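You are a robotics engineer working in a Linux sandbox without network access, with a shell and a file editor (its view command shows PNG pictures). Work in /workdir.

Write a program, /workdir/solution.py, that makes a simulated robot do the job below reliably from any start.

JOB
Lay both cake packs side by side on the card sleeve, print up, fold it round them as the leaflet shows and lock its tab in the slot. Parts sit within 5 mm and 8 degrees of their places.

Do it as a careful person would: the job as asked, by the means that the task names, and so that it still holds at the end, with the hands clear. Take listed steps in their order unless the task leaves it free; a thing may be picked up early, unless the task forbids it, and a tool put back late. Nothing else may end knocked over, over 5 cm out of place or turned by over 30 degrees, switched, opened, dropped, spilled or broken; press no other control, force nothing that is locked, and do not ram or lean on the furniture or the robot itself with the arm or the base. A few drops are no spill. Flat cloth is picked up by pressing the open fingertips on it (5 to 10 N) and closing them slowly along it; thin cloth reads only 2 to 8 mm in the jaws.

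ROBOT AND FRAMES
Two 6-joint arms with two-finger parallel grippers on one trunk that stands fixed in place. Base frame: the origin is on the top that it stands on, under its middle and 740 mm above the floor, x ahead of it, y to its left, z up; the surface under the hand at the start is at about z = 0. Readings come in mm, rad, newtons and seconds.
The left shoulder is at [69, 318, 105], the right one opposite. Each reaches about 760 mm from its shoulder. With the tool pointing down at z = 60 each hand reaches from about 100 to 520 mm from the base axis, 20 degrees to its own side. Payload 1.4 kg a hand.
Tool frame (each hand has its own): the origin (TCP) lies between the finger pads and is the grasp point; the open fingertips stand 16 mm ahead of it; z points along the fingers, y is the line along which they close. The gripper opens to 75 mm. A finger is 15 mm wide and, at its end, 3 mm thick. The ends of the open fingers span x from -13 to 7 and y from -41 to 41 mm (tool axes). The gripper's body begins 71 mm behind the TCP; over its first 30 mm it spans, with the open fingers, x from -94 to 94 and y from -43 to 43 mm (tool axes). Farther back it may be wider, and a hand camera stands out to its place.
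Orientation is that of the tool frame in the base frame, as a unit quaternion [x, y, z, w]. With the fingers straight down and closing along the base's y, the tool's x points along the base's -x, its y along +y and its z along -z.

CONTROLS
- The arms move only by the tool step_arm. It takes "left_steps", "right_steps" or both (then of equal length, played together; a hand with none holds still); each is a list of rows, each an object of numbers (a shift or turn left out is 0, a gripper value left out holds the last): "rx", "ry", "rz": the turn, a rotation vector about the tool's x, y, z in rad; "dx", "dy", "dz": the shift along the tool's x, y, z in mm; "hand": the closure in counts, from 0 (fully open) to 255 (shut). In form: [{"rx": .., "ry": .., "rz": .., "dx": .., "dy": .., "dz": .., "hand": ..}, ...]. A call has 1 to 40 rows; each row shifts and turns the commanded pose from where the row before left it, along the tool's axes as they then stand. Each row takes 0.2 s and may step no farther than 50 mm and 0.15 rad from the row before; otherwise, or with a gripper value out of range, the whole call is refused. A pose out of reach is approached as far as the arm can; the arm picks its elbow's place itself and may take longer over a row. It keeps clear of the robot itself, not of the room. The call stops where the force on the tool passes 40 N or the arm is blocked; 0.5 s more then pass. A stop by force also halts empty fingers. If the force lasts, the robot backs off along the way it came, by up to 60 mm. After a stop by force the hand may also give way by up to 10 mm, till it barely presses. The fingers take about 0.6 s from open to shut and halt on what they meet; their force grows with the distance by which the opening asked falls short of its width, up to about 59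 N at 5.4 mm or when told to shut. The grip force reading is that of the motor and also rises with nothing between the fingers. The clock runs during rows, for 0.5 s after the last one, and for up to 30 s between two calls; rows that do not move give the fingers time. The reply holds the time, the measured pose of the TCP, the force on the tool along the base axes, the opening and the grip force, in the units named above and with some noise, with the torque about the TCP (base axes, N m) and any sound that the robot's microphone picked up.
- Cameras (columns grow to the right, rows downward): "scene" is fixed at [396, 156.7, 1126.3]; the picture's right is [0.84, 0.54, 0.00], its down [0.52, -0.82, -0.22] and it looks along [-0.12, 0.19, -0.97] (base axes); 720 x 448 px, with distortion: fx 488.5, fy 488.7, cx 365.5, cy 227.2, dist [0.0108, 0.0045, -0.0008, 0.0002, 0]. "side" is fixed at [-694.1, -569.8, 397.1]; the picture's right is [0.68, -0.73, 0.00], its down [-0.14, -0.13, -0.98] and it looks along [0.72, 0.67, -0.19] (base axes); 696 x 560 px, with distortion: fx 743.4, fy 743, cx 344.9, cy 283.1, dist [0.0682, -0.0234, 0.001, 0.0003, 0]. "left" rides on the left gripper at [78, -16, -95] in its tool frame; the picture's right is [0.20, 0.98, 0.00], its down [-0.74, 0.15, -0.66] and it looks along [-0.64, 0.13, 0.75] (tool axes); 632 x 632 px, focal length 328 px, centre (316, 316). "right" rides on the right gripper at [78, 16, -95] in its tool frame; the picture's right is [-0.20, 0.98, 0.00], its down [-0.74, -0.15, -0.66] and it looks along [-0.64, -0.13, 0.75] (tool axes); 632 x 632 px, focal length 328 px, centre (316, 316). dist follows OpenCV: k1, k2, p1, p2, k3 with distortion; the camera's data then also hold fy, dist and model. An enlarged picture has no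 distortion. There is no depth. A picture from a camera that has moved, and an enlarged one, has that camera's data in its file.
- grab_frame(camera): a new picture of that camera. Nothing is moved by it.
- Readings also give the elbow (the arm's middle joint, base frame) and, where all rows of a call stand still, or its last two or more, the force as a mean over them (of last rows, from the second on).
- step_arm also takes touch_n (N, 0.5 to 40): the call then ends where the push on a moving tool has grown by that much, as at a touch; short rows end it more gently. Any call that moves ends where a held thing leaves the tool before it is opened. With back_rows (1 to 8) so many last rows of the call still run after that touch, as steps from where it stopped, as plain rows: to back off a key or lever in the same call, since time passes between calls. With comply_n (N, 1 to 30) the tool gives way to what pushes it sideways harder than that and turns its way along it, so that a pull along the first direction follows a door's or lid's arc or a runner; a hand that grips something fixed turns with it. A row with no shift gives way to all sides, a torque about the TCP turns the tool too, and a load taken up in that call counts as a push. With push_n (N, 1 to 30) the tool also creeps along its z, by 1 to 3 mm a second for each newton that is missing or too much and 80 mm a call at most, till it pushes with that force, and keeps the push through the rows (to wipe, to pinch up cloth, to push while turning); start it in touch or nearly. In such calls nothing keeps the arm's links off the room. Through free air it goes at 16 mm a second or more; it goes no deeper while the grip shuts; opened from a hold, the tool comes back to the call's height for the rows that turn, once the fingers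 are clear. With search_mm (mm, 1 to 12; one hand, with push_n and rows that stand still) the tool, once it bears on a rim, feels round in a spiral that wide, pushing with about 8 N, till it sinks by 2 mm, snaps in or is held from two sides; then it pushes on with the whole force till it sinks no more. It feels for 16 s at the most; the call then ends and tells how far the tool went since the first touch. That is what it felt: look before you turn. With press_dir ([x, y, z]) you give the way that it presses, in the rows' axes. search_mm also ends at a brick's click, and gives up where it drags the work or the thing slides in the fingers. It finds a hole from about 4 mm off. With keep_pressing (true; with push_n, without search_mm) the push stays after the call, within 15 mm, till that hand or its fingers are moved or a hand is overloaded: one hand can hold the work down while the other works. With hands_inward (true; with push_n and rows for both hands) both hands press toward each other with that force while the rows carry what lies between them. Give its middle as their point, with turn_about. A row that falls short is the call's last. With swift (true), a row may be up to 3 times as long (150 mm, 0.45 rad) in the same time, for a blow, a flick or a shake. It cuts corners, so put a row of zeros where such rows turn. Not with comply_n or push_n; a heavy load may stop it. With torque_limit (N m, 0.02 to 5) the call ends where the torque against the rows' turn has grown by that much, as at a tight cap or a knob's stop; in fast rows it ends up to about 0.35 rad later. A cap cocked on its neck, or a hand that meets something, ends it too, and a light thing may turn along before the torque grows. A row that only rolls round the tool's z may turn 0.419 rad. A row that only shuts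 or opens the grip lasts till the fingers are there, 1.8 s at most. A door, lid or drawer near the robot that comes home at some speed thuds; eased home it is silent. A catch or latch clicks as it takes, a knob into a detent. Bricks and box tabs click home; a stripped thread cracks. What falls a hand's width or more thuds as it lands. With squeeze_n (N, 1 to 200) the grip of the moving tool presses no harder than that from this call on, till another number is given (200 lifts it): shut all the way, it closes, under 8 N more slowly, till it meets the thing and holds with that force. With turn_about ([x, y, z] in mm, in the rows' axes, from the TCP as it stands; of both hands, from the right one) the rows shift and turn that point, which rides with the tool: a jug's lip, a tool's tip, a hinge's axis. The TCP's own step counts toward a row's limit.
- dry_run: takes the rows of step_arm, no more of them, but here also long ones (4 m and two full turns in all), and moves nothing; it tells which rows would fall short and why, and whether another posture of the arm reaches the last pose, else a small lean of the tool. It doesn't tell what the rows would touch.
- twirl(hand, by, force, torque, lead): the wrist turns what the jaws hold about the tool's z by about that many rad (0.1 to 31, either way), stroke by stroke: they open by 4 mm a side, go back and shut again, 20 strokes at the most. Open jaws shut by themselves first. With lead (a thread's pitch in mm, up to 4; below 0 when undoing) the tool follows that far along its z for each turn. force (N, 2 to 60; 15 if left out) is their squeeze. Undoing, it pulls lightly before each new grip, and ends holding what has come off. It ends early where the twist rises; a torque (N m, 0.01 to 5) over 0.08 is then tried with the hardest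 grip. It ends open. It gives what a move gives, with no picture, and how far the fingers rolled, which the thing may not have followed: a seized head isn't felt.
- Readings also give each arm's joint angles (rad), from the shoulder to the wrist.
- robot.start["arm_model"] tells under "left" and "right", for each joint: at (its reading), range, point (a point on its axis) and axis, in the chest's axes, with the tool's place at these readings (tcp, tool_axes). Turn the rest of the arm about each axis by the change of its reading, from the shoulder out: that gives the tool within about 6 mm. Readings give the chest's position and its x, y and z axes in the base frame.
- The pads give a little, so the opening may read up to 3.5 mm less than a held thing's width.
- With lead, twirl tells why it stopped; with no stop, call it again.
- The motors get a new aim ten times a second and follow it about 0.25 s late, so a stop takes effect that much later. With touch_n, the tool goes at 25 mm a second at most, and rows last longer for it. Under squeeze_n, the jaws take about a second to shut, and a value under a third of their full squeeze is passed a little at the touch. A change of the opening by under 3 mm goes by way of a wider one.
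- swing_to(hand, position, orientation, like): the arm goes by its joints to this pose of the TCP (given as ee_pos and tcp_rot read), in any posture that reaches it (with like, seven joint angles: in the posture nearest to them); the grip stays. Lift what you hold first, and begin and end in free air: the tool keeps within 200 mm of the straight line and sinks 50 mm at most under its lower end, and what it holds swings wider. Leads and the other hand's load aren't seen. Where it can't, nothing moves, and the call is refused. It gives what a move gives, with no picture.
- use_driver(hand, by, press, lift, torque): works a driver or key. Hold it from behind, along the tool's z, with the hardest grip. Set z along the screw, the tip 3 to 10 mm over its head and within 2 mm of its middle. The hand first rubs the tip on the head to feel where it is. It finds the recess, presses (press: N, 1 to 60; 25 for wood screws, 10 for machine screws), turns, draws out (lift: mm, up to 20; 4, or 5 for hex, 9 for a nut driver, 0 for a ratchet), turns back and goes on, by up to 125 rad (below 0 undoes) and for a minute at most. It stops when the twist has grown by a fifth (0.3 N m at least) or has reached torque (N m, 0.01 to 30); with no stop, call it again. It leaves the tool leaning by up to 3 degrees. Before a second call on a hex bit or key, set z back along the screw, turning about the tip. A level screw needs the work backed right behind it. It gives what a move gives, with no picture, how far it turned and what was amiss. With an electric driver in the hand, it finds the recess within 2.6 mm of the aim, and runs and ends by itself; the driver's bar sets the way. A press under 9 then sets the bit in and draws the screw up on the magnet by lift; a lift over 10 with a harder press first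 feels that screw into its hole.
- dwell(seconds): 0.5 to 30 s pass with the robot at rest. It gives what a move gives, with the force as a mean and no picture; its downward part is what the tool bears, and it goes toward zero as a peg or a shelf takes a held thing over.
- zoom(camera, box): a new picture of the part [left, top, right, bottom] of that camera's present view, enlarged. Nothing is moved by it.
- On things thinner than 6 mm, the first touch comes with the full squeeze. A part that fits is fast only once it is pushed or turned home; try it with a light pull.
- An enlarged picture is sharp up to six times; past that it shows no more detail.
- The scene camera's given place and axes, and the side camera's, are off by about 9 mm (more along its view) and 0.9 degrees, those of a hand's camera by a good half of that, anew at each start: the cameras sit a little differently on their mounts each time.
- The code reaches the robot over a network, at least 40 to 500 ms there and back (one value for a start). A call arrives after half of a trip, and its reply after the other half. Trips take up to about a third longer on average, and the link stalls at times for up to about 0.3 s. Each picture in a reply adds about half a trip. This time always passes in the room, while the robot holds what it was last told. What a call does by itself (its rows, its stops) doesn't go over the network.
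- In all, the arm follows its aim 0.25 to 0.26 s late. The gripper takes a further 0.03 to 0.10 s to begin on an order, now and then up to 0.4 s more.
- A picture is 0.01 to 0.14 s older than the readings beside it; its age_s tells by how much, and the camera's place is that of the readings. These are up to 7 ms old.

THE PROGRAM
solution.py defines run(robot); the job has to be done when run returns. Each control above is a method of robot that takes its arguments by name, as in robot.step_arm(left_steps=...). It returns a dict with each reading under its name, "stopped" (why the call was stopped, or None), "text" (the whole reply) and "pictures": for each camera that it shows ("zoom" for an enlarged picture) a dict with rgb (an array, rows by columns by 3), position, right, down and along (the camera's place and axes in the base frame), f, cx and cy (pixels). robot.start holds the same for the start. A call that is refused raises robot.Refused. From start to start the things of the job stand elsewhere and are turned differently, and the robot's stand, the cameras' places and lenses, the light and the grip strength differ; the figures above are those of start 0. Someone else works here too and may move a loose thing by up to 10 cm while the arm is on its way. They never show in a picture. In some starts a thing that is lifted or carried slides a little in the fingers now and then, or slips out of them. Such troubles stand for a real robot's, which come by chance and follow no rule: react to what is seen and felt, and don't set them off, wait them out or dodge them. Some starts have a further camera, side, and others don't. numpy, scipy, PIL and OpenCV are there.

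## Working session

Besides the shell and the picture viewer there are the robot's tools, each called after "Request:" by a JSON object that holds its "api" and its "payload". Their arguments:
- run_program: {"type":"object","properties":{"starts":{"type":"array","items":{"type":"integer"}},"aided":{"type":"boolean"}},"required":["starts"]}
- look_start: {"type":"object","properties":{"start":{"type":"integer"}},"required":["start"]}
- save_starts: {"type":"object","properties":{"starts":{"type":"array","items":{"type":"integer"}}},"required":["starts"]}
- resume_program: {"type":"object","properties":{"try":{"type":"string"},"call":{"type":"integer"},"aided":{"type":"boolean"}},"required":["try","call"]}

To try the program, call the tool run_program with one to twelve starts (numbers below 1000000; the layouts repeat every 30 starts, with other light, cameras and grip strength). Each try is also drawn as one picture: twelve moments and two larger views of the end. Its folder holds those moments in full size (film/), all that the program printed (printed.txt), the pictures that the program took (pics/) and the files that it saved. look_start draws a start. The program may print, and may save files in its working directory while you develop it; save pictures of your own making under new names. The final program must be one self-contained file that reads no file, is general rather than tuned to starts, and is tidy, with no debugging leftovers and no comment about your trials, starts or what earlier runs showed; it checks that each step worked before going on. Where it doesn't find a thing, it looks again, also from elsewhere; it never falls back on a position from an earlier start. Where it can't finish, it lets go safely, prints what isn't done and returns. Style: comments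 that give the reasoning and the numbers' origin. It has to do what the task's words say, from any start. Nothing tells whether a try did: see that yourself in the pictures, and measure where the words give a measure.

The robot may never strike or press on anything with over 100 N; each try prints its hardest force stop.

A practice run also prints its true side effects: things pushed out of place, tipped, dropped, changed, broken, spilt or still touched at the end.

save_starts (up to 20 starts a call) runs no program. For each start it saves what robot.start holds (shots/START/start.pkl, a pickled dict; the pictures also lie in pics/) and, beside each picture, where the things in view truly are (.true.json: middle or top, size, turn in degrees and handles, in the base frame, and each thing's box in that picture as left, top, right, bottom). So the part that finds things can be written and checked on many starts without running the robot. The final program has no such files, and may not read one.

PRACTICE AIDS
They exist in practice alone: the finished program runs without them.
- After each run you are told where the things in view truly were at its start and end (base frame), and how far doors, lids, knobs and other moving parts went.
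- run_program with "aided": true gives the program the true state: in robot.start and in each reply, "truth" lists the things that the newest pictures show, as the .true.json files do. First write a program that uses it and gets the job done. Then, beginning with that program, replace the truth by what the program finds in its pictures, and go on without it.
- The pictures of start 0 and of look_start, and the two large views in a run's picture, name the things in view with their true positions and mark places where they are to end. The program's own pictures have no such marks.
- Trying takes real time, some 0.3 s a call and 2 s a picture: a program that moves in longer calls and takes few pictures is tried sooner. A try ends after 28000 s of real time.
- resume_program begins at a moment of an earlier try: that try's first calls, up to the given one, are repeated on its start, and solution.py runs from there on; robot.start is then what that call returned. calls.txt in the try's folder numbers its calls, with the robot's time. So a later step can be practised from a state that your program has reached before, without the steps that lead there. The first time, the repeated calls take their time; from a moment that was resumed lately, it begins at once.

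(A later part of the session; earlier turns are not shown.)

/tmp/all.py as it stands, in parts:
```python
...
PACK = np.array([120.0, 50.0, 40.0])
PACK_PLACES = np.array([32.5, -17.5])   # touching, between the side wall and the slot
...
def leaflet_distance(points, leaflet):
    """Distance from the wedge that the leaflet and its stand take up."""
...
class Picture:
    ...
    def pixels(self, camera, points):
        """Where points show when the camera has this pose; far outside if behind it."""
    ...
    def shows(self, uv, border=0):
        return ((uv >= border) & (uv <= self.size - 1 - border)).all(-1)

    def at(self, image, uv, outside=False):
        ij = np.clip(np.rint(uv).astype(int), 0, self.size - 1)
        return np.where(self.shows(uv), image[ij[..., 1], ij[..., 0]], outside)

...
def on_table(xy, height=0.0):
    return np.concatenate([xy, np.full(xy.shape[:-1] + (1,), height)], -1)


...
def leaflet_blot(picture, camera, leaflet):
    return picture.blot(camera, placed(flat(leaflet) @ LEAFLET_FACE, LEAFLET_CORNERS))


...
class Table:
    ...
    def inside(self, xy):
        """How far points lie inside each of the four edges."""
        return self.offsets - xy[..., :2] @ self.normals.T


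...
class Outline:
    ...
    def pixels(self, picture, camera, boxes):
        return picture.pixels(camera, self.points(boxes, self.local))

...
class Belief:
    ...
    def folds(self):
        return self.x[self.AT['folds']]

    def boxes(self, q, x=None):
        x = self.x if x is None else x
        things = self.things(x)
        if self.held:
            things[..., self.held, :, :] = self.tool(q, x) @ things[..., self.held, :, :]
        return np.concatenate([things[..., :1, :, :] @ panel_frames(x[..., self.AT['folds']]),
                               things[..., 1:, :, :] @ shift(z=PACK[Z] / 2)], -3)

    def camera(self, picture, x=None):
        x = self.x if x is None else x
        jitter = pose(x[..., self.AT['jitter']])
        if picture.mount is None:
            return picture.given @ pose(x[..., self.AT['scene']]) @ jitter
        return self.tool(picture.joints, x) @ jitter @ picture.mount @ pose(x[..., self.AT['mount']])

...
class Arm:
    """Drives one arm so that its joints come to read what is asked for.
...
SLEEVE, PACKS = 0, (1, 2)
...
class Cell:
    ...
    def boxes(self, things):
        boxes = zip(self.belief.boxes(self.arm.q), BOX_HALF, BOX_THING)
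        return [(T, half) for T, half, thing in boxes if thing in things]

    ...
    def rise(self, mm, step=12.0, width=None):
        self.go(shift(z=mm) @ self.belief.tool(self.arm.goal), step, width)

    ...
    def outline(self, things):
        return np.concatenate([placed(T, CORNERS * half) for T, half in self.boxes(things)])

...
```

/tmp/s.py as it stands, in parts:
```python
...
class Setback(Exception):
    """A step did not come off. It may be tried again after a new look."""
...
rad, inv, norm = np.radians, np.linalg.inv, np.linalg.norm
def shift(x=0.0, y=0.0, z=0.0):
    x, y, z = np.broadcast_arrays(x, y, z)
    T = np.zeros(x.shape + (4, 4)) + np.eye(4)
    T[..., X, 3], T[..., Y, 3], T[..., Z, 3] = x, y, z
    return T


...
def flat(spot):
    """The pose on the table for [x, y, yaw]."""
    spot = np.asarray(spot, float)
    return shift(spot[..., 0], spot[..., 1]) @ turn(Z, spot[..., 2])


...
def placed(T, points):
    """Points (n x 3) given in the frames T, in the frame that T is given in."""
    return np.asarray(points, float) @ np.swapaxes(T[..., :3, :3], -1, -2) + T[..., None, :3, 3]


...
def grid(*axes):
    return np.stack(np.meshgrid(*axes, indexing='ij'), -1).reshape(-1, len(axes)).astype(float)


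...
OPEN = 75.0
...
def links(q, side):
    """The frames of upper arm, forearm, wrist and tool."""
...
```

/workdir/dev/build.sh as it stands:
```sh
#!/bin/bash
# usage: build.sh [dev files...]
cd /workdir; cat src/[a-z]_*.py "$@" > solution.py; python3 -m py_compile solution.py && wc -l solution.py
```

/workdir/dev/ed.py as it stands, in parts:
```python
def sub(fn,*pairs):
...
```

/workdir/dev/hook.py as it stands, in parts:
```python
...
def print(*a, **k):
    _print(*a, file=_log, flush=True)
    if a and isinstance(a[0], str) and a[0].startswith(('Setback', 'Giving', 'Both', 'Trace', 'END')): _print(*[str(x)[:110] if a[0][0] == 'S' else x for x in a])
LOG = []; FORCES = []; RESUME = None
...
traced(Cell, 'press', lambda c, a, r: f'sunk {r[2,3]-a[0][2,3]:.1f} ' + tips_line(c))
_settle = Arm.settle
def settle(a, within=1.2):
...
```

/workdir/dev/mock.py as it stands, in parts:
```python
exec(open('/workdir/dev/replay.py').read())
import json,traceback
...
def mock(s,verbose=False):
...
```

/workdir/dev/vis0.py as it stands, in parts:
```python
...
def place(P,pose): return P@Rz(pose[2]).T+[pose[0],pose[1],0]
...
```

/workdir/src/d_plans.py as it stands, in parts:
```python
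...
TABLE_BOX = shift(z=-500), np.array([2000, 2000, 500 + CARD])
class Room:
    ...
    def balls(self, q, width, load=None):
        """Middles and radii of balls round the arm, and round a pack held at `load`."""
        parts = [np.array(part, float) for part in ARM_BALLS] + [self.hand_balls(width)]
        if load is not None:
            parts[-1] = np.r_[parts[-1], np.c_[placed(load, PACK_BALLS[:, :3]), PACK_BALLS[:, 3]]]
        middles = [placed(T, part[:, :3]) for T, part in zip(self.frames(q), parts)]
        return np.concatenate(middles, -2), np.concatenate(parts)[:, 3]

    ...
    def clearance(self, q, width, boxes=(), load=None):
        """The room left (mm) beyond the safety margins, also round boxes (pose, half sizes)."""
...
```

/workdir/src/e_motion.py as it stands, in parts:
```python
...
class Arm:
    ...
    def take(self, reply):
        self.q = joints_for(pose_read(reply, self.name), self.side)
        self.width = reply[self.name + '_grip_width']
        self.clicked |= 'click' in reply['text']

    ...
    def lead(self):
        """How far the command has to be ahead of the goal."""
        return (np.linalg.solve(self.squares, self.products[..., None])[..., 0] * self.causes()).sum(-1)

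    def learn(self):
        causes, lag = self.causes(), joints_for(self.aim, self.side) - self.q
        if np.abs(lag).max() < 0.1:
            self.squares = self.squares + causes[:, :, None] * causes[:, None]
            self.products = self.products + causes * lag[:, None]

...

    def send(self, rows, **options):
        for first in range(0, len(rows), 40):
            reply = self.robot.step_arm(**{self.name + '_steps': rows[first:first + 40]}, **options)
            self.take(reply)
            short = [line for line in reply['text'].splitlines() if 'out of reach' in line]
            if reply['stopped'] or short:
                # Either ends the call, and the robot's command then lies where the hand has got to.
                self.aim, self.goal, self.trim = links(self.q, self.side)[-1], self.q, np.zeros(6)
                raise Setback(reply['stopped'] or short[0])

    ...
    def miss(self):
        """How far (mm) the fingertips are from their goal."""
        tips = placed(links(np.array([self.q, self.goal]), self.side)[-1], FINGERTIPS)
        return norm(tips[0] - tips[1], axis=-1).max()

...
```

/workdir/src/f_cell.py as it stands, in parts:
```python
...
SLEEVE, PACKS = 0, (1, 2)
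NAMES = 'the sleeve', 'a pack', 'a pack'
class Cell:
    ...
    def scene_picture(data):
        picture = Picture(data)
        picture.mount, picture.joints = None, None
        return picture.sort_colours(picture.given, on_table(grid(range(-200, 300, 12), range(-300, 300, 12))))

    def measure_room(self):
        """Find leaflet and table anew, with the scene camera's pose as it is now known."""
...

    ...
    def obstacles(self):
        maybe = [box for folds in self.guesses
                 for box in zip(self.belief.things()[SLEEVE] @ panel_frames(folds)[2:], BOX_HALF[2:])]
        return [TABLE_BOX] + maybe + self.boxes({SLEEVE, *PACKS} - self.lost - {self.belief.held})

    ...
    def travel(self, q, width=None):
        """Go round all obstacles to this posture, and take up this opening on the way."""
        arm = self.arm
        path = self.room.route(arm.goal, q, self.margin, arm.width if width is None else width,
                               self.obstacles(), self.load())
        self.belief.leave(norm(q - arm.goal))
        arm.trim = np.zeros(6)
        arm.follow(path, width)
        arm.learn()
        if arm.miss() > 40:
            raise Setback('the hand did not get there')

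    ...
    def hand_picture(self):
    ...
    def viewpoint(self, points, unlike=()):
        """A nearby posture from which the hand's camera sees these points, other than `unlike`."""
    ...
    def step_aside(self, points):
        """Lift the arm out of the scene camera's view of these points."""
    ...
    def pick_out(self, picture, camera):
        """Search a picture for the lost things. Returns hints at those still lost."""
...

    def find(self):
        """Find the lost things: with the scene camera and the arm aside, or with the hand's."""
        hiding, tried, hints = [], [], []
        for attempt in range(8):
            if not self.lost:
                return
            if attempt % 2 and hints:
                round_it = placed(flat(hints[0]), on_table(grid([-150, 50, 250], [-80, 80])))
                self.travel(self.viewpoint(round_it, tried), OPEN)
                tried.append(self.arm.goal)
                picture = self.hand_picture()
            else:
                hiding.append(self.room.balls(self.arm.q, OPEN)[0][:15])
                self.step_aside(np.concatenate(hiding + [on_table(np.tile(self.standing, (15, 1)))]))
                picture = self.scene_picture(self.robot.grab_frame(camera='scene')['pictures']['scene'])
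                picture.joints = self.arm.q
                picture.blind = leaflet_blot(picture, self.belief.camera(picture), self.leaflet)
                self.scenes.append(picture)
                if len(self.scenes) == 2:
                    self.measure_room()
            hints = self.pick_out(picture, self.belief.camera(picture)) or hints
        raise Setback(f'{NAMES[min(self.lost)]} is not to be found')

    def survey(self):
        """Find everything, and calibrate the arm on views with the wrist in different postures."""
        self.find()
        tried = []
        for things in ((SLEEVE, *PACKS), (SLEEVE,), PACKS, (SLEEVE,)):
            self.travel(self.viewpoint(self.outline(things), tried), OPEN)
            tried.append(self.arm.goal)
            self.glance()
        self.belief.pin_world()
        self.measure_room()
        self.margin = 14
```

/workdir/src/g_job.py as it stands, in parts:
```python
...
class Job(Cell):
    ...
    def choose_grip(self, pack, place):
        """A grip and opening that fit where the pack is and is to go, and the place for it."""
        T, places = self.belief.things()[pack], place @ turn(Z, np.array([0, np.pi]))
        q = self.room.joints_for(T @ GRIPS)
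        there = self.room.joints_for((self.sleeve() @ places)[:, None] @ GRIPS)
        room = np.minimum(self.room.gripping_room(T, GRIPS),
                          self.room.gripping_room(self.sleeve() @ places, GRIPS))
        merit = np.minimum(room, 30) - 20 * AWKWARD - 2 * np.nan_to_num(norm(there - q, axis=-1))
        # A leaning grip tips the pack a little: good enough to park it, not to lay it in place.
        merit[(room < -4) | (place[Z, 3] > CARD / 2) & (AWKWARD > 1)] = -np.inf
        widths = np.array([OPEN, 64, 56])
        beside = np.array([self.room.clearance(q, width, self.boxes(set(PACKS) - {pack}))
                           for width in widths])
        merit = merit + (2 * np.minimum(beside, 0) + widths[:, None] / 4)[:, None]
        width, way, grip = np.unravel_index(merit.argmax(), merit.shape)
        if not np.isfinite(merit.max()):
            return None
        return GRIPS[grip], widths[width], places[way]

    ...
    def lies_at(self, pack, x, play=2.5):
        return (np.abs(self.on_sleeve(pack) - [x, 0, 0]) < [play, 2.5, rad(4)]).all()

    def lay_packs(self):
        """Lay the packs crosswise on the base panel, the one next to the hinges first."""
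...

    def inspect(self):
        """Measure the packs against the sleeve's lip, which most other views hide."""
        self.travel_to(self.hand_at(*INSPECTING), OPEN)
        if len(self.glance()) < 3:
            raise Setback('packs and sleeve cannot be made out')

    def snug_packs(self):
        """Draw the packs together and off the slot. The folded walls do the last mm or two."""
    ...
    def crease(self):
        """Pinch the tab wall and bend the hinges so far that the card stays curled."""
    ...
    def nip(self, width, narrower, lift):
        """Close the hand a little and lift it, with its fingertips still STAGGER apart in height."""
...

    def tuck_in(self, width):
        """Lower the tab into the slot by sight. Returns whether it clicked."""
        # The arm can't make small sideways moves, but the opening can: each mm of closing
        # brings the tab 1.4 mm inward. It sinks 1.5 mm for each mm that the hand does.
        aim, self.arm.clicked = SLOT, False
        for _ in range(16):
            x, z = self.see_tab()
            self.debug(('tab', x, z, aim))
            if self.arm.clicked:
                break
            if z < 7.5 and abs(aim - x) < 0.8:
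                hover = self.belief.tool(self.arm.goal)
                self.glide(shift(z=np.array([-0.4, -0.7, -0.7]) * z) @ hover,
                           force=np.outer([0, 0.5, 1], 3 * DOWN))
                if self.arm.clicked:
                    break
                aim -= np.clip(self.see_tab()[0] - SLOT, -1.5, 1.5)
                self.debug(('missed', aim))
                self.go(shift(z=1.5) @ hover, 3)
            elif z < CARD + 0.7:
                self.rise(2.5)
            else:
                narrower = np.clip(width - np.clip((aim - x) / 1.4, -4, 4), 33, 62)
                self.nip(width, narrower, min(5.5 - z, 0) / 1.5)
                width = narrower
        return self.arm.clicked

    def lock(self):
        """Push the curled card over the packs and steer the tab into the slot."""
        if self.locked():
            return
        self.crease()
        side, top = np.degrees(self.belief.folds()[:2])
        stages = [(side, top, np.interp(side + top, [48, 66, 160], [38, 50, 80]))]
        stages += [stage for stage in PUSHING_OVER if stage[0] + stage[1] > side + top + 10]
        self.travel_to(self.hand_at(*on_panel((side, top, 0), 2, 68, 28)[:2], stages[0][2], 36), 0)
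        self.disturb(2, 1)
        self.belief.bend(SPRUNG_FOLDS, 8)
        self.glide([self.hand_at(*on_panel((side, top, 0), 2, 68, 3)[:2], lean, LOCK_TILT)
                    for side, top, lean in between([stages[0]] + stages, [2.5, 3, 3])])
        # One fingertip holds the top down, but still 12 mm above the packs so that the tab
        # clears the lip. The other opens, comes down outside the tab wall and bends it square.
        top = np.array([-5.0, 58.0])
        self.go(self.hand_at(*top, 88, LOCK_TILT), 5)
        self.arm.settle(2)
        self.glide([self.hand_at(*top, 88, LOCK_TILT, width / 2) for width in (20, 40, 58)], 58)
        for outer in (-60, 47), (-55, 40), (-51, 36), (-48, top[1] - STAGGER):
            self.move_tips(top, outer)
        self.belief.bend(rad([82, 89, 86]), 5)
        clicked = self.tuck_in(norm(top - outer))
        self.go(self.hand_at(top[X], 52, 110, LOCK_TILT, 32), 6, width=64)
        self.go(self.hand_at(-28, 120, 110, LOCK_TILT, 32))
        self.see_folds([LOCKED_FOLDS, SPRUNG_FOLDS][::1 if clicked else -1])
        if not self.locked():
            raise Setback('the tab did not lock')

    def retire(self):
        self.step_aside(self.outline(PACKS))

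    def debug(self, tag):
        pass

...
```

```bash
cd /workdir; cat src/c_belief.py
```

```text
# -------------------------------------------------------------------- calibrating by sight

def fingertip(picture, near):
    """The top of the dark finger near this pixel, or None without a plain table behind it."""
    left, top = np.rint(near).astype(int) - 32
    patch = cv2.resize(picture.light[top:top + 64, left:left + 64], None, fx=4, fy=4,
                       interpolation=cv2.INTER_CUBIC)
    behind, finger = np.median(patch[:40]), np.percentile(patch[-60:], 10)
    if behind < 0.6 or finger > 0.55 * behind:
        return None
    rows, columns = np.nonzero(patch < (behind + finger) / 2)
    if rows.min() < 20:
        return None
    apex = np.array([columns[rows < rows.min() + 6].mean(), rows.min()]) / 4 - 0.4 + [left, top]
    around = apex + [[-8, -2], [0, -6], [8, -2]]
    plain = max(np.abs(picture.at(hue, around)).max() for hue in picture.hue) < 0.12
    return apex if plain and picture.at(picture.dark, apex + [0, 7]) else None


# That top is the corner of the finger's end next to the camera, in the tool's frame.
FINGERTIPS = np.array([[6.3, -39.0, 15.8], [6.3, 39.0, 15.8]])


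def first_hit(boxes, eye, points):
    """For rays from the eye through points: the first box met and its colour there, or -1."""
    local = inv(boxes)
    start = placed(local, eye[None])
    ray = placed(local, points) - start + 1e-9
    a, b = (BOX_HALF[:, None] - start) / ray, (-BOX_HALF[:, None] - start) / ray
    enter, leave = np.minimum(a, b), np.maximum(a, b).min(-1)
    face, enter = enter.argmax(-1), enter.max(-1)
    enter[(enter > leave) | (leave < 0)] = np.inf
    box = np.where(np.isfinite(enter.min(0)), enter.argmin(0), -1)
    # The card's cut edges are brown: its long sides, and its two ends where they face the eye.
    ends = np.array([start[0, 0, X] < 0, False, False, start[3, 0, X] > 0, False, False])
    face = np.choose(box.clip(0), face)
    cut = (BOX_COLOUR[box] == GREEN) & ((face == Y) | (face == X) & ends[box])
    return box, np.where(cut | (box < 0), -1, BOX_COLOUR[box])


def edge_points():
    """Rows along the boxes' edges, 4 mm apart: the box, a point and the point 1 mm on."""
    rows = []
    for box, along, a, b in grid(range(6), range(3), [-1, 1], [-1, 1]).astype(int):
        half = BOX_HALF[box]
        P = np.tile(np.roll([0.0, a, b], along) * half, (int(half[along] / 2), 1))
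        P[:, along] = np.linspace(-1, 1, len(P)) * (half[along] - 2.5)
        rows.append(np.c_[np.full(len(P), box), P, P + np.eye(3)[along]])
    return np.concatenate(rows)


EDGES = edge_points()


class Outline:
    """The points of the boxes' edges at which a camera sees their green or yellow end."""

    def __init__(self, picture, camera, boxes, things, blind):
        rows = EDGES[np.isin(BOX_THING[EDGES[:, 0].astype(int)], things)]
        self.box, eye = rows[:, 0].astype(int), camera[:3, 3]
        world = self.points(boxes, rows[:, 1:4])
        uv = picture.pixels(camera, world)
        normal = (picture.pixels(camera, self.points(boxes, rows[:, 4:])) - uv)[:, ::-1] * [1, -1]
        length = norm(normal, axis=-1)
        at = np.flatnonzero(picture.shows(uv, 8) & (length > 0.15) & ~picture.at(blind, uv))
        normal /= np.maximum(length, 1e-9)[:, None]

        def seen(pixels):
            """Whether the box and its colour show this far out from the edge."""
            size = norm(world[at] - eye, axis=-1, keepdims=True) / picture.focal[0]
            box, colour = first_hit(boxes, eye, world[at] + pixels * size * normal[at] @ camera[:3, :2].T)
            return box == self.box[at], colour == BOX_COLOUR[self.box[at]]

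        (box_in, colour_in), (box_out, colour_out) = seen(-0.3), seen(0.3)
        normal[at[colour_out]] *= -1
        at = at[(box_in | box_out) & (colour_in != colour_out)]
        for pixels in -4, -2, 1.5, 3:
            at = at[seen(pixels)[1] == (pixels < 0)]
        self.box, self.local, self.normal = self.box[at], rows[at, 1:4], normal[at]
        self.colour, self.thing = BOX_COLOUR[self.box], BOX_THING[self.box]

    def points(self, boxes, local):
        T = boxes[..., self.box, :3, :]
        return (T[..., :3] * local[:, None]).sum(-1) + T[..., 3]

    def pixels(self, picture, camera, boxes):
        return picture.pixels(camera, self.points(boxes, self.local))

    def measure(self, picture, uv, reach):
        """How far out (pixels) each edge really lies, nan if not found; and which are hidden."""
        steps = np.arange(-reach - 4, reach + 5)
        line = uv[:, None] + steps[:, None] * self.normal[:, None]

        def along(image):
            return map_coordinates(image, line[..., ::-1].transpose(2, 0, 1), order=1, mode='nearest')

        def runs(values, first, last):
            return np.mean([values[:, k:k + 2 * reach + 1] for k in range(first + 4, last + 5)], 0)

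        green = (self.colour == GREEN)[:, None]
        u, v = along(picture.hue[0]), along(picture.hue[1])
        hue = np.where(green, u * (v > -0.15), v * (u < 0.15))
        inside, outside = runs(hue, -3, -2), runs(hue, 2, 3)
        dark = picture.at(picture.dark, line, True)
        clear = runs(dark, -4, 4) == 0
        edge = (inside > np.where(green, 0.25, 0.15)) & (outside < 0.55 * inside) & clear
        steep = (runs(hue, -2, -1) - runs(hue, 1, 2)) * edge / (1 + (steps[4:-4] / reach) ** 2 / 2)
        best = steep.argmax(-1)
        tint = np.where(green, along(picture.tint[GREEN]), along(picture.tint[YELLOW]))
        tint = np.take_along_axis(tint, best[:, None] + np.arange(1, 8), -1)
        high, low = tint[:, :2].mean(-1, keepdims=True), tint[:, -2:].mean(-1, keepdims=True)
        # The share of the thing in the three middle pixels tells where between them it ends.
        share = np.clip((tint[:, 2:-2] - low) / np.maximum(high - low, 1e-3), -0.2, 1.2).sum(-1)
        found = (steep.max(-1) > 0.06) & ((high - low)[:, 0] > 0.02)
        return np.where(found, best - reach - 1.5 + share, np.nan), ~clear[:, reach]


class Belief:
    """One Kalman filter for the errors of arm and cameras and for the places of the things.

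    The hand camera measures things and fingertips in the same picture, so what it leaves
    open (a shift of the whole world) doesn't matter for handling them.
    """
    # The parts of the state and their spreads at first, after the errors stated for this robot.
    PARTS = dict(offsets=rad([2, 2, 2, 4.5, 4.5, 3]),       # of the joints' readings
                 sag=rad([0, 0.15, 0.3, 1.2, 1.2, 0]),      # of the joints, per N m of weight
                 gains=[0.004] * 6,
                 shift=[15] * 3,
                 mount=[4] * 3 + [rad(0.5)] * 3,
                 scene=[8, 8, 12] + [rad(0.7)] * 3,
                 things=[0] * 18,                           # six for each, from its anchor
                 folds=[0, 0, rad(1)],
                 wander=[1.5] * 3 + [rad(0.3)] * 3,         # of the hand; holds only near a posture
                 jitter=[0.2] * 3 + [rad(0.08)] * 3,        # new in each picture
                 swell=[0.3] * 2)                           # of green and yellow outlines, likewise
    SPREAD = np.concatenate(list(PARTS.values()))
    AT = {name: slice(end - len(part), end) for (name, part), end
          in zip(PARTS.items(), np.cumsum([len(part) for part in PARTS.values()]))}
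    FRESH = slice(AT['jitter'].start, None)
    SWELL = np.array([-0.45, -0.8])     # pixels: rounded, shaded edges show a little inside

    def __init__(self, side, middle):
        self.side = side
        self.x, self.P = np.zeros(len(self.SPREAD)), np.diag(self.SPREAD ** 2)
        self.x[self.AT['folds']] = FLAT_FOLDS
        self.anchors = np.array([np.eye(4)] * 3)
        self.held = None
        self.middle = middle    # a posture amid the work, round which the errors are laid out
        self.middle_load = self.weight_torques(middle)

    def weight_torques(self, q):
        """N m on the joints; the masses (kg) are estimates for an arm of this size."""
        frames = links(q, self.side)
        masses = [(1.47, [0, 0, 132]), (0.98, [122, 0, 30]), (0.87, [54, 0, 0]), (0.65, [-44, 0, -106])]
        middles = [placed(T, [at])[..., 0, :] for T, (_, at) in zip(frames, masses)]
        joints = [(T[..., :3, 3], T[..., :3, Y]) for T in frames[:3]]
        joints.append((placed(frames[2], [[74, 0, 0]])[..., 0, :], self.side * frames[2][..., :3, Z]))
        torques = np.zeros(q.shape)
        for j, (point, axis) in enumerate(joints):
            lever = sum(mass * (middle - point) for (mass, _), middle in zip(masses[j:], middles[j:]))
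            torques[..., j + 1] = (np.cross(lever, [0, 0, -9.81e-3]) * axis).sum(-1)
        return torques

    def errors(self, q, x):
        """What has to be added to the joints' readings, and the shift of the whole arm."""
        offsets = x[..., self.AT['offsets']]
        joints = (offsets + x[..., self.AT['sag']] * (self.weight_torques(q) - self.middle_load)
                  + x[..., self.AT['gains']] * (q - self.middle))
        moved = links(self.middle + offsets, self.side)[-1] - links(self.middle, self.side)[-1]
        return joints, shift(*np.moveaxis(x[..., self.AT['shift']] - moved[..., :3, 3], -1, 0))

    def tool(self, q, x=None):
        """The true pose of the tool at these readings of the joints."""
        x = self.x if x is None else x
        joints, moved = self.errors(q, x)
        return moved @ links(q + joints, self.side)[-1] @ pose(x[..., self.AT['wander']])

    def readings_for(self, tool):
        """What the joints read when the tool truly has this pose."""
        tool = inv(self.errors(self.middle, self.x)[1]) @ tool @ inv(pose(self.x[self.AT['wander']]))
        q = true = joints_for(tool, self.side)
        for _ in range(2):
            q = true - self.errors(np.nan_to_num(q), self.x)[0]
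        return q

    def things(self, x=None):
        """The poses of the sleeve and the two packs; that of a held pack in the tool's frame."""
        x = self.x if x is None else x
        return self.anchors @ pose(x[..., self.AT['things']].reshape(x.shape[:-1] + (3, 6)))

    def spots(self):
        return spot_of(self.things())

    def folds(self):
        return self.x[self.AT['folds']]

    def boxes(self, q, x=None):
        x = self.x if x is None else x
        things = self.things(x)
        if self.held:
            things[..., self.held, :, :] = self.tool(q, x) @ things[..., self.held, :, :]
        return np.concatenate([things[..., :1, :, :] @ panel_frames(x[..., self.AT['folds']]),
                               things[..., 1:, :, :] @ shift(z=PACK[Z] / 2)], -3)

    def camera(self, picture, x=None):
        x = self.x if x is None else x
        jitter = pose(x[..., self.AT['jitter']])
        if picture.mount is None:
            return picture.given @ pose(x[..., self.AT['scene']]) @ jitter
        return self.tool(picture.joints, x) @ jitter @ picture.mount @ pose(x[..., self.AT['mount']])

    def leave(self, distance):
        """The joints move this far (rad), so what held for the last posture fades."""
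        at, kept = self.AT['wander'], np.exp(-distance / 1.2)
        self.x[at] *= kept
        self.P[at] *= kept
        self.P[:, at] *= kept
        self.P[at, at] += (1 - kept ** 2) * np.diag(self.SPREAD[at] ** 2)

    def loosen(self, thing, mm, degrees):
        """Allow for a thing having slid and turned by about so much, with what lies on it."""
        things = self.things()
        slopes = np.zeros((len(self.x), 3))
        for other, T in enumerate(inv(things[thing]) @ things):
            riding = thing == 0 and other != self.held and (np.abs(T[:2, 3]) < [60, 30]).all()
            if other == thing or riding:
                at = self.AT['things'].start + 6 * other
                slopes[at:at + 2] = T[:2, :2].T @ [[1, 0, -T[Y, 3]], [0, 1, T[X, 3]]]
                slopes[at + 5, 2] = 1
        self.P += slopes @ np.diag([mm, mm, rad(degrees)]) ** 2 @ slopes.T

    def put(self, thing, T, spread=(0,) * 6):
        """Start a thing anew at this pose."""
        at = self.AT['things'].start + 6 * thing + np.arange(6)
        self.anchors[thing], self.x[at] = T, 0
        self.P[at] = self.P[:, at] = 0
        self.P[at, at] = np.square(spread)

    def bend(self, folds, degrees):
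        """Start the hinges anew at these angles."""
        at = self.AT['folds']
        self.x[at] = folds
        self.P[at] = self.P[:, at] = 0
        self.P[at, at] = np.eye(3) * rad(degrees) ** 2

    def pin_world(self):
        """Fix the world's shift and turn on the table, which the hand's camera would let drift."""
        at = [self.AT['offsets'].start, self.AT['shift'].start + X, self.AT['shift'].start + Y]
        self.P = self.P - self.P[:, at] @ np.linalg.solve(self.P[np.ix_(at, at)], self.P[at])
        self.P[at] = self.P[:, at] = 0

    def roots(self):
        """Independent steps of one standard deviation each, as rows."""
        scale = np.sqrt(np.diag(self.P)) + 1e-9
        values, vectors = np.linalg.eigh(self.P / scale / scale[:, None])
        return (vectors * np.sqrt(np.abs(values)) * scale[:, None]).T[values > 1e-9]

    def predict(self, picture, outline, x):
        return outline.pixels(picture, self.camera(picture, x), self.boxes(picture.joints, x))

    def rough_fit(self, picture, outline, roots):
        """The state that lays the outlines on their colours, wherever these lie."""
        uv = self.predict(picture, outline, self.x + np.r_[0 * roots[:1], 0.01 * roots])
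        basis, sizes, motions = np.linalg.svd((uv[1:] - uv[0]).reshape(len(roots), -1) / 0.01,
                                              full_matrices=False)
        count = int((sizes / np.sqrt(len(outline.box)) > 1.5).sum())
        if not count:
            return self.x
        steps = basis[:, :count].T @ roots
        depth = []
        for mask in picture.mask & ~picture.blind:
            mask = cv2.morphologyEx(mask.astype(np.uint8), cv2.MORPH_CLOSE, np.ones((7, 7)))
            depth.append(cv2.distanceTransform(mask, cv2.DIST_L2, 3)
                         - cv2.distanceTransform(1 - mask, cv2.DIST_L2, 3))
        some = slice(None, None, len(outline.box) // 120 + 1)
        green, normal = outline.colour[some] == GREEN, outline.normal[some]
        hidden = picture.dark | picture.blind

        def scorer(width):
            def level(at):
                value = np.where(green, picture.at(depth[GREEN], at), picture.at(depth[YELLOW], at))
                return np.tanh(value / width) * ~picture.at(hidden, at, True)

            def score(z):
                at = self.predict(picture, outline, self.x + z @ steps)[:, some]
                fit = 1.4 * level(at - normal * width) - level(at + normal * width)
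                return 40 * fit.mean(-1) - 0.5 * (z ** 2).sum(-1)
            return score

        wide = sizes[0] / np.sqrt(len(outline.box))
        z = search(scorer(np.clip(wide / 3, 4, 10)), np.zeros(count), 1.0, 30, 20 * min(count, 6))[0]
        near = np.minimum(6 * np.sqrt(len(outline.box)) / sizes[:count], 1)
        return self.x + search(scorer(4), z, near, 15, 48)[0] @ steps

    def fit(self, picture, things):
        """The state and covariance after this picture, and each thing's edges: found, expected."""
        roots, x = self.roots(), self.x

        def outline_at(x):
            return Outline(picture, self.camera(picture, x), self.boxes(picture.joints, x),
                           things, picture.blind)

        outline = outline_at(x)
        if len(outline.box) > 10:
            x = self.rough_fit(picture, outline, roots)
        z = np.linalg.lstsq(roots.T, x - self.x, rcond=None)[0]
        for reach in (9, 5, 3):
            outline = outline_at(x)
            uv = self.predict(picture, outline, x)
            out, hidden = outline.measure(picture, uv, reach)
            found = np.isfinite(out)
            seen = uv + np.nan_to_num(out)[:, None] * outline.normal
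            for _ in range(3):
                near = x + np.r_[0 * roots[:1], 1e-3 * roots]
                off = ((self.predict(picture, outline, near) - seen) * outline.normal).sum(-1)
                off += (near[:, self.AT['swell']] + self.SWELL)[:, outline.colour]
                slopes = (off[1:] - off[0]) / 1e-3
                # Edges are good to about 0.7 pixels; those much farther off are something else.
                weights = found / 0.7 ** 2 / (1 + (off[0] / (reach / 3)) ** 2) ** 2
                normal = np.eye(len(z)) + (slopes * weights) @ slopes.T
                z = np.linalg.solve(normal, (slopes * weights) @ (z @ slopes - off[0]))
                x = self.x + z @ roots
        good = found & (np.abs(off[0]) < 2.0)
        counts = [np.bincount(outline.thing[kept], minlength=3) for kept in (good, good | ~hidden)]
        return x, roots.T @ np.linalg.solve(normal, roots), *counts

    def choose_folds(self, picture, things, guesses):
        """Start the hinges anew at the guess that fits this picture best."""
        merits = []
        for guess in guesses:
            self.bend(guess, 8)
            _, _, found, expected = self.fit(picture, things)
            merits.append(2 * found.sum() - expected.sum())
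        merits[0] += 6      # a hinge that doesn't show is taken to be as expected
        self.bend(guesses[np.argmax(merits)], 8)

    def see_fingertips(self, picture):
        def predict(x):
            return picture.pixels(picture.mount @ pose(x[..., self.AT['mount']]), FINGERTIPS)

        for i in range(2):
            uv = predict(self.x + np.r_[[0 * self.x], 1e-4 * np.eye(len(self.x))])[:, i]
            seen = fingertip(picture, uv[0])
            if seen is not None:
                self.correct(seen - uv[0], (uv[1:] - uv[0]).T / 1e-4, 1.2)

    def correct(self, surprise, slopes, spread):
        """A plain Kalman step, left out if the surprise is beyond belief."""
        S = slopes @ self.P @ slopes.T + spread ** 2 * np.eye(len(surprise))
        if surprise @ np.linalg.solve(S, surprise) < 20:
            gain = self.P @ slopes.T @ inv(S)
            self.x, self.P = self.x + gain @ surprise, self.P - gain @ S @ gain.T

    def see(self, picture, things=(0, 1, 2)):
        """Take a picture in. Returns the things that it shows well, and those that it belies."""
        x, P, found, expected = self.fit(picture, things)
        for thing in things:
            if expected[thing] > 12 and found[thing] < 0.8 * expected[thing] and thing != self.held:
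                # Someone may have moved it by up to 10 cm. Believe that if it fits far better.
                before = self.P.copy()
                self.loosen(thing, 50, 20)
                moved = self.fit(picture, things)
                if (moved[2][thing] > max(1.25 * found[thing], 0.7 * moved[3][thing], 20)
                        and moved[2].sum() > found.sum() + 8):
                    x, P, found, expected = moved
                else:
                    self.P = before
        shown = {t for t in things if found[t] > max(0.6 * expected[t], 15)}
        belied = {t for t in things if expected[t] > 25 and found[t] < 0.45 * expected[t]}
        if shown and belied:
            return self.see(picture, [t for t in things if t not in belied])[0], belied
        if shown:
            self.x, self.P = x, P
            self.x[self.FRESH] = self.P[self.FRESH] = self.P[:, self.FRESH] = 0
            self.P[self.FRESH, self.FRESH] = np.diag(self.SPREAD[self.FRESH] ** 2)
        return shown, belied
```

```bash
cd /workdir; cp -r src bak/src_1900; cat dev/ed.py; cat > /tmp/e.py <<'EOF'
import sys; sys.path.insert(0,'/workdir/dev')
from ed import sub
sub('src/e_motion.py',
("""        self.width = reply[self.name + '_grip_width']
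""","""        self.width, self.angles = reply[self.name + '_grip_width'], reply[self.name + '_joint angles']
"""),
("""    def send(self, rows, **options):
""","""    def restate(self):
        \"\"\"Give the command anew, in full: a row that is cut short leaves it somewhere else.\"\"\"
        with suppress(self.robot.Refused):
            self.take(self.robot.swing_to(
                hand=self.name, position=self.aim[:3, 3].tolist(), like=self.angles,
                orientation=Rotation.from_matrix(self.aim[:3, :3]).as_quat().tolist()))

    def send(self, rows, **options):
"""),
("""                # Either ends the call, and the robot's command then lies where the hand has got to.
                self.aim, self.goal, self.trim = links(self.q, self.side)[-1], self.q, np.zeros(6)
""","""                self.goal, self.trim = self.q, np.zeros(6)
                self.aim = links(self.q + self.lead(), self.side)[-1]
                self.restate()
"""))
sub('src/f_cell.py',
("""        arm.learn()
        if arm.miss() > 40:
""","""        if arm.miss() > 3.5:
            arm.restate()
        arm.learn()
        if arm.miss() > 25:
"""),
("""        return [TABLE_BOX] + maybe""","""        # A lost pack may stand anywhere on the table.
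        table = shift(z=PACK[Z] * bool(self.lost & set(PACKS))) @ TABLE_BOX[0], TABLE_BOX[1]
        return [table] + maybe"""),
(("    def find(self):", "    def survey(self):"), '''    def find(self):
        """Find the lost things: with the scene camera and the arm aside, or with the hand's."""
        hiding, tried, hints = [], [], []
        unseen = on_table(self.room.base + grid(range(-540, 600, 60), range(-540, 600, 60)))
        unseen = unseen[(self.room.table.inside(unseen).min(-1) > 0)
                        & (leaflet_distance(unseen, self.leaflet) > 30)]
        for attempt in range(10):
            if not self.lost:
                return
            if attempt in (0, 2, 6) or not len(unseen):
                hiding.append(self.room.balls(self.arm.q, OPEN)[0][:15])
                self.step_aside(np.concatenate(hiding + [on_table(np.tile(self.standing, (15, 1)))]))
                picture = self.scene_picture(self.robot.grab_frame(camera='scene')['pictures']['scene'])
                picture.joints = self.arm.q
                picture.blind = leaflet_blot(picture, self.belief.camera(picture), self.leaflet)
                self.scenes.append(picture)
                if len(self.scenes) == 2:
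                    self.measure_room()
            else:
                # Glare can wash a pack out altogether, so the table is also searched without a hint.
                spot = unseen[norm(unseen[:, :2] - self.standing, axis=-1).argmin()]
                spot = hints[0] if hints and attempt % 2 else spot
                round_it = placed(flat(spot), on_table(grid([-150, 50, 250], [-80, 80])))
                self.travel(self.viewpoint(round_it, tried), OPEN)
                tried.append(self.arm.goal)
                picture = self.hand_picture()
                uv = picture.pixels(self.belief.camera(picture), unseen)
                shown = picture.shows(uv, 60) & ~picture.at(picture.blind, uv)
                unseen = unseen[~shown & (norm(unseen[:, :2] - spot[:2], axis=-1) > 90)]
            hints = self.pick_out(picture, self.belief.camera(picture)) or hints
        if self.lost:
            raise Setback(f'{NAMES[min(self.lost)]} is not to be found')

'''))
EOF
python3 /tmp/e.py; grep -n "def find" -A36 src/f_cell.py | tail -8; cat dev/mock.py | head -60
```

```text
def sub(fn,*pairs):
    fn='/workdir/'+fn; s=open(fn).read()
    for a,b in pairs:
        if isinstance(a,tuple):
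            i=s.index(a[0]); j=s.index(a[1],i) if a[1] else len(s); s=s[:i]+b+s[j:]
        else:
            assert s.count(a)==1,(fn,a,s.count(a)); s=s.replace(a,b)
    open(fn,'w').write(s)
256-            hints = self.pick_out(picture, self.belief.camera(picture)) or hints
257-        if self.lost:
258-            raise Setback(f'{NAMES[min(self.lost)]} is not to be found')
259-
260-    def survey(self):
261-        """Find everything, and calibrate the arm on views with the wrist in different postures."""
262-        self.find()
263-        tried = []
exec(open('/workdir/dev/replay.py').read())
import json,traceback
np.set_printoptions(precision=0,suppress=True)
class Fake:
    class Refused(Exception): pass
def truth(s):
    T={}
    for f in sorted(glob.glob(f'/workdir/shots/{s}/**/*.true.json',recursive=True)):
        d=json.load(open(f)); d=d if isinstance(d,list) else d.get('things',d)
        for t in d: T[t['name'],tuple(np.round(t['centre'][:2],-1))]=t
    return list(T.values())
def mock(s,verbose=False):
    r=Fake(); r.start=pickle.load(open(f'/workdir/shots/{s}/start.pkl','rb'))
    job=Job(r); log=[]; n=[0]; worst=[99,'']; step=['']
    sp=lambda t:np.r_[t['centre'][:2],rad(t['yaw'])]
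    T=truth(s); P=[t for t in T if t['name']=='cake pack']; S=[t for t in T if t['name']=='card sleeve']
    if len(P)!=2 or not S: return print(s,'no truth')
    for i,t in enumerate(S[:1]+P): job.belief.put(i,flat(sp(t)))
    job.standing=np.mean([t['centre'][:2] for t in S[:1]+P],0)
    job.lost=set(); job.margin=14; job.doubted=set(); job.measure_room()
    a=job.arm
    def send(rows,**o):
        n[0]+=1; a.q=a.goal
        al=job.room.allowance(joints_for(a.aim,a.side),a.width)
        if al<worst[0]: worst[:]=[al,step[0]]
        for w in rows:
            if 'hand' in w: a.width=OPEN*(1-w['hand']/255)
        if a.width==0 and o.get('squeeze_n')==15: a.width=49
        if a.width==0 and o.get('squeeze_n')==200: a.width=1.2
    a.send=send; a.learn=lambda:None
    def glance(things=(0,1,2)):
        job.guesses=[]; return set(things)
    job.glance=glance
    def tuck(w): a.clicked=True; return True
    job.tuck_in=tuck
    def dbg(t):
        if t[0]=='stroke': log.append(f'{norm(t[1][:2]):.0f}/{np.degrees(t[1][2]):.0f}'+('' if t[3]==12 else 'L'))
    job.debug=dbg
    c=job.carry
    def carry(p,place,aside=0.): log.append('lay' if place[2,3]>1 else 'park'); return c(p,place,aside)
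    job.carry=carry
    t0=time.process_time(); res='ok'
    try:
        job.slides=Slides(job.room)
        for f in (Job.bring_sleeve,Job.lay_packs,Job.snug_packs,Job.lock,Job.retire):
            step[0]=f.__name__; f(job)
    except Setback as e:
        res=f'FAIL {step[0]}: {e}'
        if verbose: traceback.print_exc()
    sl=job.belief.spots()[0]; fr,cam=job.room.folding_room(sl[None])
    print(s,res,' '.join(log[:22]),'| end',sl[:2],np.degrees(sl[2]).round(),'room',fr,'cam',cam*a.side,'guard %.0f %s'%tuple(worst),f'{time.process_time()-t0:.0f}s',flush=True)
    return job
if __name__=='__main__':
    for s in sys.argv[1:]: mock(int(s),len(sys.argv)==2)
```

```bash
cd /workdir; cat > /tmp/e.py <<'EOF'
import sys; sys.path.insert(0,'/workdir/dev')
from ed import sub
sub('src/g_job.py',
("""        beside = np.array([self.room.clearance(q, width, self.boxes(set(PACKS) - {pack}))
                           for width in widths])
""","""        others = self.boxes(set(PACKS) - {pack}) + self.boxes({SLEEVE})[1:]
        beside = np.array([self.room.clearance(q, width, others) for width in widths])
"""),
("[play, 2.5, rad(4)]", "[play, 2.1, rad(4)]"),
("""    def inspect(self):
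""","""    def packs_within(self, along, across, degrees):
        \"\"\"Whether both packs are so near (mm along and across the sleeve) to their places.\"\"\"
        spots = np.array(sorted(map(self.on_sleeve, PACKS), key=lambda spot: -spot[X]))
        spots[:, X] -= PACK_PLACES
        return (np.abs(spots) < [along, across, rad(degrees)]).all()

    def inspect(self):
"""),
("""                self.rise(2.5)
""","""                self.rise(max(self.arm.miss() - 3, 2.5))
"""),
("self.nip(width, narrower, min(5.5 - z, 0) / 1.5)", "self.nip(width, narrower, np.clip((5.5 - z) / 1.5, -8, 0))"),
("""        self.crease()
        side, top = np.degrees(self.belief.folds()[:2])
""","""        self.crease()
        # The walls will centre the packs along the sleeve, but not across it.
        if not self.packs_within(13, 4.4, 7):
            self.lay_packs()
            self.snug_packs()
        side, top = np.degrees(self.belief.folds()[:2])
"""),
("""        self.step_aside(self.outline(PACKS))
""","""        self.step_aside(self.outline(PACKS))
        if not self.packs_within(5, 5, 8):
            print('Not done: a pack seems to lie over 5 mm or 8 degrees off its place.')
"""))
sub('dev/hook.py',
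("_settle = Arm.settle", """_restate = Arm.restate
def restate(a):
    m = a.miss(); _restate(a); print(a.robot.n, f'restate {m:.1f} -> {a.miss():.1f}')
Arm.restate = restate
_settle = Arm.settle"""),
("('Setback', 'Giving',", "('Setback', 'Not done', 'Giving',"))
sub('dev/mock.py', ("a.send=send;", "a.send=send; a.restate=lambda:None;"))
EOF
python3 /tmp/e.py; dev/build.sh dev/hook.py; python3 dev/mock.py 21 23
```

```text
2219 solution.py
21 ok park 152/2 127/0 157/-1 22/-35 19/-34 36/-32 lay lay | end [148. 603.] 168.0 room [25.] cam [1.] guard -2 bring_sleeve 51s
23 ok 129/27 157/1 157/-0 128/-26 89/-34 140/-29 lay lay park lay | end [471. 483.] 120.0 room [49.] cam [1.] guard 9 lay_packs 49s
```

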